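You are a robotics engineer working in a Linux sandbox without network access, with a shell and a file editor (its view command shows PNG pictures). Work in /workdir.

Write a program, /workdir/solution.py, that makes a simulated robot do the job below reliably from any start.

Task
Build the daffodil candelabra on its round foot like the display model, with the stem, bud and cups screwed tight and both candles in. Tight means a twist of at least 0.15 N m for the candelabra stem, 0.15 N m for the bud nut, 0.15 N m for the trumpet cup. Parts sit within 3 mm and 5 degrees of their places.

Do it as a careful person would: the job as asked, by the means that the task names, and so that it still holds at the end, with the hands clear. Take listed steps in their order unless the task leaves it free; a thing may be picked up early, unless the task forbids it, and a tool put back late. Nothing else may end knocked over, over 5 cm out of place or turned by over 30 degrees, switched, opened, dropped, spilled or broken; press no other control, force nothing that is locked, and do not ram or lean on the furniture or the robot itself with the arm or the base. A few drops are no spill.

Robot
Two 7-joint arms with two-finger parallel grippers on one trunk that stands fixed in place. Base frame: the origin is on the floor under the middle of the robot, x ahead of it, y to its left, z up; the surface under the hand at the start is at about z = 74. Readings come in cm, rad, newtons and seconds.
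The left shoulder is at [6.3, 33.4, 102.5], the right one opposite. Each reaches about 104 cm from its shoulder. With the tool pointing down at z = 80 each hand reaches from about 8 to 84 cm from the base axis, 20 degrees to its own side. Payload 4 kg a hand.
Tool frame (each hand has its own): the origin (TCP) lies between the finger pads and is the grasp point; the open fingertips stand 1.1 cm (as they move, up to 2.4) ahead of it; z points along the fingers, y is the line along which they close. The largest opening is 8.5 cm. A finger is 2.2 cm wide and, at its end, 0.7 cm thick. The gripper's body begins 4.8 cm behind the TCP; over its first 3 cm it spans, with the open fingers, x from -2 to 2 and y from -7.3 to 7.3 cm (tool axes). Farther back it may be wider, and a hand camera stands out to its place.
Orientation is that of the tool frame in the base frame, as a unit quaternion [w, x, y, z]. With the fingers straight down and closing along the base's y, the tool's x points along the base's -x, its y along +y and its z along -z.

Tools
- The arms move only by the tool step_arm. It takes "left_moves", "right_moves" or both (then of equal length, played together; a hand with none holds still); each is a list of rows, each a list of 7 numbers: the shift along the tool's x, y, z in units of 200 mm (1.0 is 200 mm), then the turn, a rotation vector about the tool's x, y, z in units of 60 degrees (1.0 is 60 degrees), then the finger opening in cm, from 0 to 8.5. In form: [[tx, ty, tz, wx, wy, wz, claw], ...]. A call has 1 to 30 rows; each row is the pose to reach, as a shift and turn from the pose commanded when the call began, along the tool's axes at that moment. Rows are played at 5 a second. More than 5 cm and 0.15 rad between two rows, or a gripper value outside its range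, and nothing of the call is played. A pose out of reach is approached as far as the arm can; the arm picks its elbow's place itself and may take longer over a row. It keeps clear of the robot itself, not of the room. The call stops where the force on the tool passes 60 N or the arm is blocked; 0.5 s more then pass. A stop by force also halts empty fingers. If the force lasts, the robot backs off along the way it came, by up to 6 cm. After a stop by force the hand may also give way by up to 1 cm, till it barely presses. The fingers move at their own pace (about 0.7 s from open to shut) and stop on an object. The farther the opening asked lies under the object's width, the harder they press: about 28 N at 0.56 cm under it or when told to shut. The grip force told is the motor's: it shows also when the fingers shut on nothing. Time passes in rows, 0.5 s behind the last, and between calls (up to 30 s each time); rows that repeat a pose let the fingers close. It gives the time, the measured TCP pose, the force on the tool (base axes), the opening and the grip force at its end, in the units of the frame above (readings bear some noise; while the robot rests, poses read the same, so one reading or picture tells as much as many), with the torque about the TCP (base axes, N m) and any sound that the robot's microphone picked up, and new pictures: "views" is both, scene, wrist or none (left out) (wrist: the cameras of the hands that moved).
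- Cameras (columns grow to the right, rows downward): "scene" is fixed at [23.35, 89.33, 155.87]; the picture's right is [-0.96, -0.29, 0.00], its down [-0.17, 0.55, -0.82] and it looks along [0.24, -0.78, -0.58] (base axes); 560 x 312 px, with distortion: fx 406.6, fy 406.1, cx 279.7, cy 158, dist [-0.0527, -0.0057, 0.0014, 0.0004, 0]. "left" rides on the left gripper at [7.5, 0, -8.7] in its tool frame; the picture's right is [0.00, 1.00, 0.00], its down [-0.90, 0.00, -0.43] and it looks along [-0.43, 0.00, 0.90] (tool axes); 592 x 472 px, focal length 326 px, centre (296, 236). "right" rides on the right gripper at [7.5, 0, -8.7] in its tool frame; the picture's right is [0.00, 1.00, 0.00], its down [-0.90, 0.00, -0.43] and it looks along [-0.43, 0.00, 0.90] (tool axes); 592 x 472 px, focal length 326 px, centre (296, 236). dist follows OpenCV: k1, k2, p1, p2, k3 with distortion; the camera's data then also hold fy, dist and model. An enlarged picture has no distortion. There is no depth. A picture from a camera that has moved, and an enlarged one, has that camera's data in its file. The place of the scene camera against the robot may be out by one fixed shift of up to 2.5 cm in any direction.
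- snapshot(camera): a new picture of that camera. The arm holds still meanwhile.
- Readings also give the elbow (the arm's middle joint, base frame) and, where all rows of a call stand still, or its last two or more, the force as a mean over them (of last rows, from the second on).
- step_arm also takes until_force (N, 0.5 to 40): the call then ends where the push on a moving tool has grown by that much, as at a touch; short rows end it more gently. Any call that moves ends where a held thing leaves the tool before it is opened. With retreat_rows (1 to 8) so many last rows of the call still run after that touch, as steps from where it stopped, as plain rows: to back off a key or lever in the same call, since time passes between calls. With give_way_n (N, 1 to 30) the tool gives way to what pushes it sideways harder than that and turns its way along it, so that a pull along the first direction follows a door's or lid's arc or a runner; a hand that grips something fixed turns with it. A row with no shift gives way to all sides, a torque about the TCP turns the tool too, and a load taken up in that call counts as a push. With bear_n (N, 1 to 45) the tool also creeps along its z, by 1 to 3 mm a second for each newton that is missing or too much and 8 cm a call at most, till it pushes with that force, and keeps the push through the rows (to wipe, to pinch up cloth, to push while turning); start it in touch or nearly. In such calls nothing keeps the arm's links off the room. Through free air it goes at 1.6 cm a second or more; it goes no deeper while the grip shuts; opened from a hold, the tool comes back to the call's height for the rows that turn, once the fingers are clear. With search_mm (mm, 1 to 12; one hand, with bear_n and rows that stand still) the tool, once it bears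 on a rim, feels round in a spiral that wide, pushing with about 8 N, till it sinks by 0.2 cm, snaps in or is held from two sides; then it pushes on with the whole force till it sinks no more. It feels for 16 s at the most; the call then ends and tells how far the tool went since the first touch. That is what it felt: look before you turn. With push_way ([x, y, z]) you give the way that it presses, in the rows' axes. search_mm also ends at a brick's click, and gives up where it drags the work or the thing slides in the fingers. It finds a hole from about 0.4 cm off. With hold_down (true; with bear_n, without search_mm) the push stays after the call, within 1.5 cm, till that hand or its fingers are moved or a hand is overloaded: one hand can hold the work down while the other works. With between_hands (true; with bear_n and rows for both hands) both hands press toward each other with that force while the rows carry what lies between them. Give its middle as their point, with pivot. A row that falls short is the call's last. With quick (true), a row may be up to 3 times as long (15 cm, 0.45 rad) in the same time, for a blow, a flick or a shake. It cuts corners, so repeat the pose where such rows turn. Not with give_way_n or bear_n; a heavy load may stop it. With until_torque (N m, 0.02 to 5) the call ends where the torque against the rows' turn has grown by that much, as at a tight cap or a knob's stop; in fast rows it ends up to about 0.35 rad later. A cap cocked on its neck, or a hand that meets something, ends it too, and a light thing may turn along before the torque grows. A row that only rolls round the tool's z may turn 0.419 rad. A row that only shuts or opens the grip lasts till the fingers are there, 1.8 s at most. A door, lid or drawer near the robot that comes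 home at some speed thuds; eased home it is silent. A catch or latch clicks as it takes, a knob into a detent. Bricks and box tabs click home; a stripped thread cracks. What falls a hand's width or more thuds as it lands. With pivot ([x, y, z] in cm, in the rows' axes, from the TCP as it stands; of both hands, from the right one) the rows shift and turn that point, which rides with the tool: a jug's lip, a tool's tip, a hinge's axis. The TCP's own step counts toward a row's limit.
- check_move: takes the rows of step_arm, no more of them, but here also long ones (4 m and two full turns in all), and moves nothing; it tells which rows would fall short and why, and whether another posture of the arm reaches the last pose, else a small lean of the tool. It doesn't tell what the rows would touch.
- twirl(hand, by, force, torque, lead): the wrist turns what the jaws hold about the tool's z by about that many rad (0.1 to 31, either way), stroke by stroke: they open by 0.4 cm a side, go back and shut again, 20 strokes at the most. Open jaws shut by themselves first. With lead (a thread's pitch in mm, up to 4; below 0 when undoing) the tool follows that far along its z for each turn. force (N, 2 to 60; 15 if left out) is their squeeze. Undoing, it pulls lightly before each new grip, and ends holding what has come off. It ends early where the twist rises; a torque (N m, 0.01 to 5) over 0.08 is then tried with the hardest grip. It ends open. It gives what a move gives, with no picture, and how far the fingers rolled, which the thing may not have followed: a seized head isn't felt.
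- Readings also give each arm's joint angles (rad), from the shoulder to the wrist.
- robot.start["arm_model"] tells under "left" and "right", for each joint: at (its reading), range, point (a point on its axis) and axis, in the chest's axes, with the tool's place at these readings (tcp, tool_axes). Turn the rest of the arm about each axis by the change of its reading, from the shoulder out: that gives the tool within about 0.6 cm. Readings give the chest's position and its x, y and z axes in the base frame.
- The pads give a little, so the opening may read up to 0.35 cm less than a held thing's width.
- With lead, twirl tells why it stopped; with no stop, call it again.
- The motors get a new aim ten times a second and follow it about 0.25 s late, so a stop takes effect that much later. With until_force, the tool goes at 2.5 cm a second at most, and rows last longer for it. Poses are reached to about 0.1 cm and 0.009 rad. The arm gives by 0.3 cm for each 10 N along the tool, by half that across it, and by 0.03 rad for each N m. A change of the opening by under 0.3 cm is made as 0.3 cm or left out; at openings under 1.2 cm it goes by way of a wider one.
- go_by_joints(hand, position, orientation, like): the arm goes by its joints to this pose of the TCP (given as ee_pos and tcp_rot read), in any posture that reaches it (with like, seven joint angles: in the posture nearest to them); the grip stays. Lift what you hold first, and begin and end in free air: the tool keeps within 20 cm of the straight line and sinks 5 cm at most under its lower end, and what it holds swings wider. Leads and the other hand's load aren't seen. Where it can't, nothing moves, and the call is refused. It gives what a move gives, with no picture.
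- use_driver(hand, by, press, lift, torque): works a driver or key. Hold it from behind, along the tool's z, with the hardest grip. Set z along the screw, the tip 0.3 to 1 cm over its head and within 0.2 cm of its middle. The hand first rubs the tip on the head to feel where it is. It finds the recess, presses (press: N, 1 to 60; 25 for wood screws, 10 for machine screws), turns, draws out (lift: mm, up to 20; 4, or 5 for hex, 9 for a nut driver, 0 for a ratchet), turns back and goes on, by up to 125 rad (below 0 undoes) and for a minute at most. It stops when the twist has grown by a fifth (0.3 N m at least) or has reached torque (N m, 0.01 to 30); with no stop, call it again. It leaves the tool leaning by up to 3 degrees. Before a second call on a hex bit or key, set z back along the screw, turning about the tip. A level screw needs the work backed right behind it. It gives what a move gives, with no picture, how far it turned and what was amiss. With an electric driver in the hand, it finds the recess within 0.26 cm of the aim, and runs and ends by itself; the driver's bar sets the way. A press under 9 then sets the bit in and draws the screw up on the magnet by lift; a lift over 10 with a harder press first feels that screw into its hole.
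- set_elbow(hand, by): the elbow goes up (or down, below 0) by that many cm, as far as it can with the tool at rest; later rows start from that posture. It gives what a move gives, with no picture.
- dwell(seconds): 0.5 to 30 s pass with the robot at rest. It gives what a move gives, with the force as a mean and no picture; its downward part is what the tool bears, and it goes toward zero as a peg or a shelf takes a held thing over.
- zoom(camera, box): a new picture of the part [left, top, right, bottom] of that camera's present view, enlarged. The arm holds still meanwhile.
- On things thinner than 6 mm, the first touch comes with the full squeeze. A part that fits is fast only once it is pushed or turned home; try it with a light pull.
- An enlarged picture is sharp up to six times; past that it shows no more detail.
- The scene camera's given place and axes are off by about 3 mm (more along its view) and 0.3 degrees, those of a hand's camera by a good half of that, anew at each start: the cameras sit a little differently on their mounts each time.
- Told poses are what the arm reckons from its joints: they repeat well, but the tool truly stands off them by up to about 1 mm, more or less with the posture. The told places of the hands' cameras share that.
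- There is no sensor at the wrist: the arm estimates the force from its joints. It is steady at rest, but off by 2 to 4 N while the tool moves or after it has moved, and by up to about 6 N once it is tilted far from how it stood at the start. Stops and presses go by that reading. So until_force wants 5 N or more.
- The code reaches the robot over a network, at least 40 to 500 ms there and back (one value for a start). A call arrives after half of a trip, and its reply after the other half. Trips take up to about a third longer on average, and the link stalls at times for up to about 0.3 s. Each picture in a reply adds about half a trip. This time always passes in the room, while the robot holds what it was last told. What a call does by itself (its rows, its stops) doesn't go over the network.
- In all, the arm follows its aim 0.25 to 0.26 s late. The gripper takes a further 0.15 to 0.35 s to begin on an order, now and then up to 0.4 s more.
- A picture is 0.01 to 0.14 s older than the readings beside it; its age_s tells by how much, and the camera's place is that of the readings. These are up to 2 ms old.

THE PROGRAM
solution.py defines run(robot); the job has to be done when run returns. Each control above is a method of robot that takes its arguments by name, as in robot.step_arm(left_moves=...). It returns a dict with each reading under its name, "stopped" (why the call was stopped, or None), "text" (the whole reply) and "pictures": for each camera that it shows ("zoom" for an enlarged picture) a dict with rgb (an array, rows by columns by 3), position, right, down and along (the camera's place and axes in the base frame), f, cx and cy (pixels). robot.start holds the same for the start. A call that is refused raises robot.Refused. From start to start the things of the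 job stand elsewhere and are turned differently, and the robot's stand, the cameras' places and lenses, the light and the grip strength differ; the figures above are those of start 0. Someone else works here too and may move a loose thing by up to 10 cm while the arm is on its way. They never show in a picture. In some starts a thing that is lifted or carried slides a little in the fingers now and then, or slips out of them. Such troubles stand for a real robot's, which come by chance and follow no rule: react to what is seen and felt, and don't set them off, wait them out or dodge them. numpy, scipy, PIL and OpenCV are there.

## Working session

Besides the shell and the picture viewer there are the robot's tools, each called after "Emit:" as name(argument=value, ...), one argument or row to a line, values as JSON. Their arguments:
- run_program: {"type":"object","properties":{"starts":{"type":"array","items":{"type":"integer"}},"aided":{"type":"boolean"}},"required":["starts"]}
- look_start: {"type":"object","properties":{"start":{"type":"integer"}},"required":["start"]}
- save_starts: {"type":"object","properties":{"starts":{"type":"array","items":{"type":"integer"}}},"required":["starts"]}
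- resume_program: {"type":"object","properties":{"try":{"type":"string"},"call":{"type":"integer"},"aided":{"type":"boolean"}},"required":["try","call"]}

Start 0 reads:
t: 0.0
left_ee_pos: [37.6, -0.01, 100.89]
left_tcp_rot: [0.0, 0.0, 1.0, -0.001]
left_force: [0.0, 0.0, 0.0]
left_torque: [0.0, 0.0, 0.0]
left_gripper_width: 8.53
left_grasp_force: 0.1
left_joint angles: [0.604, 0.405, -0.297, 1.491, 0.12, 1.264, 2.229]
left_elbow: [19.79, 24.19, 141.21]
right_ee_pos: [50.56, -38.37, 101.69]
right_tcp_rot: [0.001, -0.001, 1.0, 0.0]
right_force: [0.0, 0.0, 0.0]
right_torque: [0.0, 0.0, 0.0]
right_gripper_width: 8.53
right_grasp_force: 0.0
right_joint angles: [0.567, 0.508, 1.094, 1.536, -0.457, 1.375, -2.578]
right_elbow: [24.22, -22.5, 138.99]
chest position: [-0.01, -0.01, 102.48]
chest axes: [[1.0, 0.0004, 0.0], [-0.0004, 1.0, 0.0], [0.0, 0.0, 1.0]]
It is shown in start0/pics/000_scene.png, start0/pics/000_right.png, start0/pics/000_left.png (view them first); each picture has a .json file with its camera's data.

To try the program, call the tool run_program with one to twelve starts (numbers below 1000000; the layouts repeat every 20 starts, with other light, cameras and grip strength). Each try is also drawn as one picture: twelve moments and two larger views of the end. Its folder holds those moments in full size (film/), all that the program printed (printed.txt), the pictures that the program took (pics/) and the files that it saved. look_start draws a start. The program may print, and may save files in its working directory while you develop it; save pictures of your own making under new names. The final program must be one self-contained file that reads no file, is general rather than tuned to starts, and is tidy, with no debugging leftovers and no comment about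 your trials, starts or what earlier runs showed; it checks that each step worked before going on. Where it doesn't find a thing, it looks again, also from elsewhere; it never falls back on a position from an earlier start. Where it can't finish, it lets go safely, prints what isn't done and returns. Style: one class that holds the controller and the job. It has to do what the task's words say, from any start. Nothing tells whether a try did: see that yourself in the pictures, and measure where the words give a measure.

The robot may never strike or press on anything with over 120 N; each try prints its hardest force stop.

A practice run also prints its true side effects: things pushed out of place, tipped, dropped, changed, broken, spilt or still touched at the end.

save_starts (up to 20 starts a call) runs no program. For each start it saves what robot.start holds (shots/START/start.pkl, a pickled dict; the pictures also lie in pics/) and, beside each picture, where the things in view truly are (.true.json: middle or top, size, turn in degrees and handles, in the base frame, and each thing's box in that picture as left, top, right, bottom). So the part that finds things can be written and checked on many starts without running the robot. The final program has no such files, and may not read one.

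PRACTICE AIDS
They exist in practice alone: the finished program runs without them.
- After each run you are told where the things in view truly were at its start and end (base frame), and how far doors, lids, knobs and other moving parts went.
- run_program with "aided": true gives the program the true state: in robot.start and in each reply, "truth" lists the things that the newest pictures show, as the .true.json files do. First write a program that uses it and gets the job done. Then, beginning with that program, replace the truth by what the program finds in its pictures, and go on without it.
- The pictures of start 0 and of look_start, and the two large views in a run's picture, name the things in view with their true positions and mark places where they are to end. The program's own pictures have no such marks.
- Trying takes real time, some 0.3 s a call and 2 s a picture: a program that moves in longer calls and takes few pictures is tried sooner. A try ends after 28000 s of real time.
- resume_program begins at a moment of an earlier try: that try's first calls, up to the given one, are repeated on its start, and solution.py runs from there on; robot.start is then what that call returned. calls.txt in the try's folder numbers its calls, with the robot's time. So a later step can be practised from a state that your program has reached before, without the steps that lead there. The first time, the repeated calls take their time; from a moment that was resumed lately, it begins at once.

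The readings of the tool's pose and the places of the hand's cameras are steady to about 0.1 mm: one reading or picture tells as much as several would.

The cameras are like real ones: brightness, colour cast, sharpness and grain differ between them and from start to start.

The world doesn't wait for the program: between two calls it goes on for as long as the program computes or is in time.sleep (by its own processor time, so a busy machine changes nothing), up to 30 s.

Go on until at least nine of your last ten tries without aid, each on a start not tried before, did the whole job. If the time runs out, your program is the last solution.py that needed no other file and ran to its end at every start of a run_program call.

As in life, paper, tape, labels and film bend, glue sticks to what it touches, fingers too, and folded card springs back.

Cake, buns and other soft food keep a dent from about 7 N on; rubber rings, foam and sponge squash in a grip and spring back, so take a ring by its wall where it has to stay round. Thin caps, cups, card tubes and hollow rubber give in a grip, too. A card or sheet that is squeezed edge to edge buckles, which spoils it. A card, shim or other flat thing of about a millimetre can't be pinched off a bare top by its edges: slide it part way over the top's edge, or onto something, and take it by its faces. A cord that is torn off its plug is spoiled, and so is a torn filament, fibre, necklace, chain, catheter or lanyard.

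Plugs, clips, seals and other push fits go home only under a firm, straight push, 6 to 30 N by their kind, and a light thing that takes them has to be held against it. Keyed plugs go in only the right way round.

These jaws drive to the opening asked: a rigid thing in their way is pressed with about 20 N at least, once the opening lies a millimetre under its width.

```bash
cd /workdir; ls -laR . | head -50; cat start0/pics/*.json
```

```text
.:
total 16
drwxr-xr-x  4 agent agent 4096 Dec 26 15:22 .
drwxr-xr-x 22 root  root  4096 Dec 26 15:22 ..
drwxr-xr-x  2 agent agent 4096 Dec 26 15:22 pics
drwxr-xr-x  3 agent agent 4096 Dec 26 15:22 start0

./pics:
total 8
drwxr-xr-x 2 agent agent 4096 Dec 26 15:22 .
drwxr-xr-x 4 agent agent 4096 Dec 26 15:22 ..

./start0:
total 12
drwxr-xr-x 3 agent agent 4096 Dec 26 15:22 .
drwxr-xr-x 4 agent agent 4096 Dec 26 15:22 ..
drwxr-xr-x 2 agent agent 4096 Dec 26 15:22 pics

./start0/pics:
total 1060
drwxr-xr-x 2 agent agent   4096 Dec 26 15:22 .
drwxr-xr-x 3 agent agent   4096 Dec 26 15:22 ..
-rw-r--r-- 1 agent agent    189 Jan  1  1970 000_left.json
-rw-r--r-- 1 agent agent 398194 Jan  1  1970 000_left.png
-rw-r--r-- 1 agent agent    194 Jan  1  1970 000_right.json
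-rw-r--r-- 1 agent agent 375628 Jan  1  1970 000_right.png
-rw-r--r-- 1 agent agent    276 Jan  1  1970 000_scene.json
-rw-r--r-- 1 agent agent 283940 Jan  1  1970 000_scene.png
{"position": [30.08, 0.04, 109.58], "right": [0.0013, 1.0, -0.0], "down": [0.9024, -0.0012, 0.431], "along": [0.431, -0.0006, -0.9024], "f": 326.1, "cx": 296.0, "cy": 236.0, "age_s": 0.043}{"position": [42.97, -38.33, 110.5], "right": [-0.0003, 1.0, 0.0013], "down": [0.9022, -0.0003, 0.4314], "along": [0.4314, 0.0013, -0.9022], "f": 326.1, "cx": 296.0, "cy": 236.0, "age_s": 0.035}{"position": [23.35, 89.33, 155.87], "right": [-0.9565, -0.2916, 0.0], "down": [-0.1682, 0.5519, -0.8168], "along": [0.2382, -0.7813, -0.5769], "f": 406.6, "cx": 279.7, "cy": 158.0, "fy": 406.1, "dist": [-0.0527, -0.0057, 0.0014, 0.0004, 0], "model": "radial", "age_s": 0.016}
```

View /workdir/start0/pics/000_scene.png

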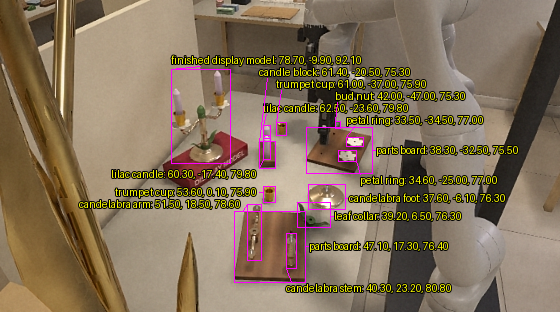

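View /workdir/start0/pics/000_right.png

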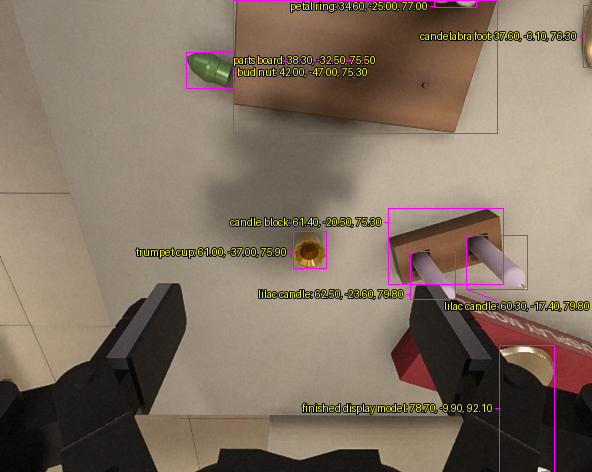

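View /workdir/start0/pics/000_left.png

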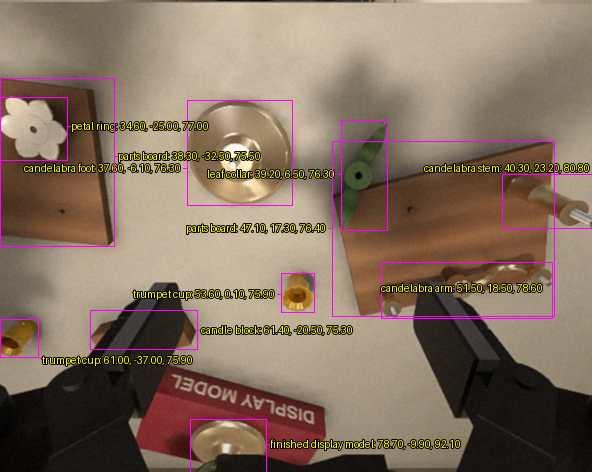

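Emit:
save_starts(
  starts=[0,1,2,3,4,5,6,7,8,9,10,11,12,13,14,15,16,17,18,19],
)

```text
shots/0: start.pkl, pics/000_scene.true.json, pics/000_right.true.json, pics/000_left.true.json
shots/1: start.pkl, pics/000_scene.true.json, pics/000_right.true.json, pics/000_left.true.json
shots/2: start.pkl, pics/000_scene.true.json, pics/000_right.true.json, pics/000_left.true.json
shots/3: start.pkl, pics/000_scene.true.json, pics/000_right.true.json, pics/000_left.true.json
shots/4: start.pkl, pics/000_scene.true.json, pics/000_right.true.json, pics/000_left.true.json
shots/5: start.pkl, pics/000_scene.true.json, pics/000_right.true.json, pics/000_left.true.json
shots/6: start.pkl, pics/000_scene.true.json, pics/000_right.true.json, pics/000_left.true.json
shots/7: start.pkl, pics/000_scene.true.json, pics/000_right.true.json, pics/000_left.true.json
shots/8: start.pkl, pics/000_scene.true.json, pics/000_right.true.json, pics/000_left.true.json
shots/9: start.pkl, pics/000_scene.true.json, pics/000_right.true.json, pics/000_left.true.json
shots/10: start.pkl, pics/000_scene.true.json, pics/000_right.true.json, pics/000_left.true.json
shots/11: start.pkl, pics/000_scene.true.json, pics/000_right.true.json, pics/000_left.true.json
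shots/12: start.pkl, pics/000_scene.true.json, pics/000_right.true.json, pics/000_left.true.json
shots/13: start.pkl, pics/000_scene.true.json, pics/000_right.true.json, pics/000_left.true.json
shots/14: start.pkl, pics/000_scene.true.json, pics/000_right.true.json, pics/000_left.true.json
shots/15: start.pkl, pics/000_scene.true.json, pics/000_right.true.json, pics/000_left.true.json
shots/16: start.pkl, pics/000_scene.true.json, pics/000_right.true.json, pics/000_left.true.json
shots/17: start.pkl, pics/000_scene.true.json, pics/000_right.true.json, pics/000_left.true.json
shots/18: start.pkl, pics/000_scene.true.json, pics/000_right.true.json, pics/000_left.true.json
shots/19: start.pkl, pics/000_scene.true.json, pics/000_right.true.json, pics/000_left.true.json
```

```bash
cd /workdir; nproc; free -g; python3 -V; python3 -c "import numpy, scipy, cv2, PIL; print(numpy.__version__, scipy.__version__, cv2.__version__, PIL.__version__)"; pip list 2>/dev/null
```

```text
2
               total        used        free      shared  buff/cache   available
Mem:               3           0           3           0           0           3
Swap:              0           0           0
Python 3.13.15
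2.3.5 1.16.1 4.12.0 12.3.0
```

```bash
cd /workdir; ls -la shots/0 shots/0/pics; cat shots/0/pics/000_scene.true.json; echo; python3 -c "
import pickle
d=pickle.load(open('shots/0/start.pkl','rb'))
for k,v in d.items():
    if k=='pictures':
        for c,p in v.items(): print(c,{a:(b if a!='rgb' else b.shape) for a,b in p.items()})
    else: print(k,':',v)
"
```

```text
shots/0:
total 2168
drwxr-xr-x  3 agent agent    4096 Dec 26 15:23 .
drwxr-xr-x 22 agent agent    4096 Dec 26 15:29 ..
drwxr-xr-x  2 agent agent    4096 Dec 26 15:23 pics
-rw-r--r--  1 agent agent 2205454 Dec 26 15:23 start.pkl

shots/0/pics:
total 1068
drwxr-xr-x 2 agent agent   4096 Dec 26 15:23 .
drwxr-xr-x 3 agent agent   4096 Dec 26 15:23 ..
-rw-r--r-- 1 agent agent    189 Jan  1  1970 000_left.json
-rw-r--r-- 1 agent agent 403263 Jan  1  1970 000_left.png
-rw-r--r-- 1 agent agent   2374 Jan  1  1970 000_left.true.json
-rw-r--r-- 1 agent agent    194 Jan  1  1970 000_right.json
-rw-r--r-- 1 agent agent 382468 Jan  1  1970 000_right.png
-rw-r--r-- 1 agent agent   2316 Jan  1  1970 000_right.true.json
-rw-r--r-- 1 agent agent    276 Jan  1  1970 000_scene.json
-rw-r--r-- 1 agent agent 269291 Jan  1  1970 000_scene.png
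-rw-r--r-- 1 agent agent   2500 Jan  1  1970 000_scene.true.json
{"time_s": 0.0, "things": [{"name": "candelabra foot", "centre": [37.6, -6.1, 76.3], "size": [11.1, 11.1, 4.7], "yaw": 48.0, "tilt": 0, "foot_top_z": [74.0, 78.7], "box": [308, 184, 345, 209]}, {"name": "leaf collar", "centre": [39.2, 6.5, 76.3], "size": [11.3, 3.0, 4.2], "yaw": -20.0, "tilt": 13, "foot_top_z": [73.0, 79.7], "box": [297, 202, 330, 227]}, {"name": "candelabra arm", "centre": [51.5, 18.5, 78.6], "size": [18.2, 2.5, 5.1], "yaw": -75.0, "tilt": 0, "foot_top_z": [76.0, 81.1], "box": [247, 204, 261, 260]}, {"name": "petal ring", "centre": [34.6, -25.0, 77.0], "size": [6.2, 5.5, 0.8], "yaw": -97.0, "tilt": 0, "foot_top_z": [76.6, 77.4], "box": [338, 150, 356, 161]}, {"name": "lilac candle", "centre": [60.3, -17.4, 79.8], "size": [2.1, 2.1, 10.0], "yaw": -71.0, "tilt": 0, "foot_top_z": [74.8, 84.8], "box": [263, 135, 270, 159]}, {"name": "petal ring", "centre": [33.5, -34.5, 77.0], "size": [6.2, 5.5, 0.8], "yaw": -97.0, "tilt": 0, "foot_top_z": [76.6, 77.4], "box": [346, 137, 363, 146]}, {"name": "lilac candle", "centre": [62.5, -23.6, 79.8], "size": [2.1, 2.1, 10.0], "yaw": -71.0, "tilt": 0, "foot_top_z": [74.8, 84.8], "box": [263, 125, 270, 138]}, {"name": "candelabra stem", "centre": [40.3, 23.2, 80.8], "size": [2.5, 2.5, 10.8], "yaw": -75.0, "tilt": 0, "foot_top_z": [75.4, 86.2], "box": [286, 233, 296, 268]}, {"name": "bud nut", "centre": [42.0, -47.0, 75.3], "size": [2.6, 2.6, 4.2], "yaw": -10.0, "tilt": 84, "foot_top_z": [73.3, 77.3], "box": [335, 121, 340, 128]}, {"name": "trumpet cup", "centre": [53.6, 0.1, 75.9], "size": [3.4, 3.2, 3.8], "yaw": -36.0, "tilt": 0, "foot_top_z": [74.0, 77.8], "box": [263, 186, 275, 202]}, {"name": "trumpet cup", "centre": [61.0, -37.0, 75.9], "size": [3.4, 3.2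, 3.8], "yaw": -158.0, "tilt": 0, "foot_top_z": [74.0, 77.8], "box": [276, 122, 286, 135]}, {"name": "parts board", "centre": [38.3, -32.5, 75.5], "size": [23.0, 17.0, 3.0], "yaw": -97.0, "tilt": 0, "foot_top_z": [74.0, 77.0], "box": [306, 127, 372, 173]}, {"name": "parts board", "centre": [47.1, 17.3, 76.4], "size": [23.0, 17.0, 4.9], "yaw": -75.0, "tilt": 0, "foot_top_z": [74.0, 78.9], "box": [234, 211, 305, 282]}, {"name": "candle block", "centre": [61.4, -20.5, 75.3], "size": [12.0, 5.5, 2.6], "yaw": -71.0, "tilt": 0, "foot_top_z": [74.0, 76.6], "box": [259, 141, 275, 168]}, {"name": "finished display model", "centre": [78.7, -9.9, 92.1], "size": [22.2, 11.1, 26.2], "yaw": -112.0, "tilt": 0, "foot_top_z": [79.0, 105.2], "box": [171, 69, 230, 163]}]}
stopped : None
text : t: 0.0
left_ee_pos: [37.6, -0.01, 100.89]
left_tcp_rot: [0.0, 0.0, 1.0, -0.001]
left_force: [0.0, 0.0, 0.0]
left_torque: [0.0, 0.0, 0.0]
left_gripper_width: 8.53
left_grasp_force: 0.1
left_joint angles: [0.604, 0.405, -0.297, 1.491, 0.12, 1.264, 2.229]
left_elbow: [19.79, 24.19, 141.21]
right_ee_pos: [50.56, -38.37, 101.69]
right_tcp_rot: [0.001, -0.001, 1.0, 0.0]
right_force: [0.0, 0.0, 0.0]
right_torque: [0.0, 0.0, 0.0]
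right_gripper_width: 8.53
right_grasp_force: 0.0
right_joint angles: [0.567, 0.508, 1.094, 1.536, -0.457, 1.375, -2.578]
right_elbow: [24.22, -22.5, 138.99]
chest position: [-0.01, -0.01, 102.48]
chest axes: [[1.0, 0.0004, 0.0], [-0.0004, 1.0, 0.0], [0.0, 0.0, 1.0]]
t : 0.0
left_ee_pos : [37.6, -0.01, 100.89]
left_tcp_rot : [0.0, 0.0, 1.0, -0.001]
left_force : [0.0, 0.0, 0.0]
left_torque : [0.0, 0.0, 0.0]
left_gripper_width : 8.53
left_grasp_force : 0.1
left_joint angles : [0.604, 0.405, -0.297, 1.491, 0.12, 1.264, 2.229]
left_elbow : [19.79, 24.19, 141.21]
right_ee_pos : [50.56, -38.37, 101.69]
right_tcp_rot : [0.001, -0.001, 1.0, 0.0]
right_force : [0.0, 0.0, 0.0]
right_torque : [0.0, 0.0, 0.0]
right_gripper_width : 8.53
right_grasp_force : 0.0
right_joint angles : [0.567, 0.508, 1.094, 1.536, -0.457, 1.375, -2.578]
right_elbow : [24.22, -22.5, 138.99]
chest position : [-0.01, -0.01, 102.48]
chest axes : [[1.0, 0.0004, 0.0], [-0.0004, 1.0, 0.0], [0.0, 0.0, 1.0]]
scene {'position': array([ 23.35,  89.33, 155.87]), 'right': array([-0.9565, -0.2916,  0.    ]), 'down': array([-0.1682,  0.5519, -0.8168]), 'along': array([ 0.2382, -0.7813, -0.5769]), 'f': 406.6, 'cx': 279.7, 'cy': 158.0, 'fy': 406.1, 'dist': array([-0.0527, -0.0057,  0.0014,  0.0004,  0.    ]), 'model': 'radial', 'age_s': 0.016, 'rgb': (312, 560, 3)}
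right {'position': array([ 42.97, -38.33, 110.5 ]), 'right': array([-3.0e-04,  1.0e+00,  1.3e-03]), 'down': array([ 9.022e-01, -3.000e-04,  4.314e-01]), 'along': array([ 0.4314,  0.0013, -0.9022]), 'f': 326.1, 'cx': 296.0, 'cy': 236.0, 'age_s': 0.035, 'rgb': (472, 592, 3)}
left {'position': array([3.0080e+01, 4.0000e-02, 1.0958e+02]), 'right': array([ 0.0013,  1.    , -0.    ]), 'down': array([ 0.9024, -0.0012,  0.431 ]), 'along': array([ 4.310e-01, -6.000e-04, -9.024e-01]), 'f': 326.1, 'cx': 296.0, 'cy': 236.0, 'age_s': 0.043, 'rgb': (472, 592, 3)}
arm_model : {'left': {'at': [0.60301, 0.40439, -0.29706, 1.49138, 0.12113, 1.26275, 2.22826], 'range': [[-3.05433, 3.05433], [-2.19911, 2.19911], [-3.05433, 3.05433], [0.03491, 2.53073], [-3.05433, 3.05433], [-2.04204, 2.04204], [-3.05433, 3.05433]], 'point': [[6.0, 33.0, -12.84], [6.3, 33.44, 0.0], [13.48, 29.27, 19.34], [19.81, 24.17, 38.76], [31.46, 8.03, 32.53], [37.61, 0.02, 29.33], [37.6, -0.01, 12.59]], 'axis': [[0.0, 0.0, -1.0], [0.5672, 0.8236, 0.0], [0.324, -0.2231, 0.9194], [0.764, 0.6349, -0.1152], [0.5819, -0.7551, -0.302], [0.7921, 0.6104, -0.0001], [0.0007, -0.001, -1.0]], 'slides': [False, False, False, False, False, False, False], 'tcp': [37.61, -0.02, -1.62], 'tool_axes': [[-1.0, 0.0008, -0.0007], [0.0008, 1.0, -0.001], [0.0007, -0.001, -1.0]]}, 'right': {'at': [0.56758, 0.50841, 1.0938, 1.53554, -0.45763, 1.37602, -2.57715], 'range': [[-3.05433, 3.05433], [-2.19911, 2.19911], [-3.05433, 3.05433], [0.03491, 2.53073], [-3.05433, 3.05433], [-2.04204, 2.04204], [-3.05433, 3.05433]], 'point': [[6.0, -33.0, -12.84], [6.29, -33.45, 0.0], [15.27, -28.49, 18.38], [24.16, -22.47, 36.48], [41.72, -32.88, 32.19], [50.51, -38.41, 30.15], [50.55, -38.39, 13.4]], 'axis': [[0.0, 0.0, 1.0], [-0.5376, 0.8432, 0.0], [-0.4105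, -0.2617, -0.8735], [0.4076, 0.8043, -0.4325], [-0.8297, 0.524, 0.1926], [0.5342, 0.8454, 0.0012], [-0.0015, -0.0004, 1.0]], 'slides': [False, False, False, False, False, False, False], 'tcp': [50.57, -38.38, -0.8], 'tool_axes': [[-1.0, -0.0009, -0.0015], [-0.0009, 1.0, 0.0004], [0.0015, 0.0004, -1.0]]}}
```

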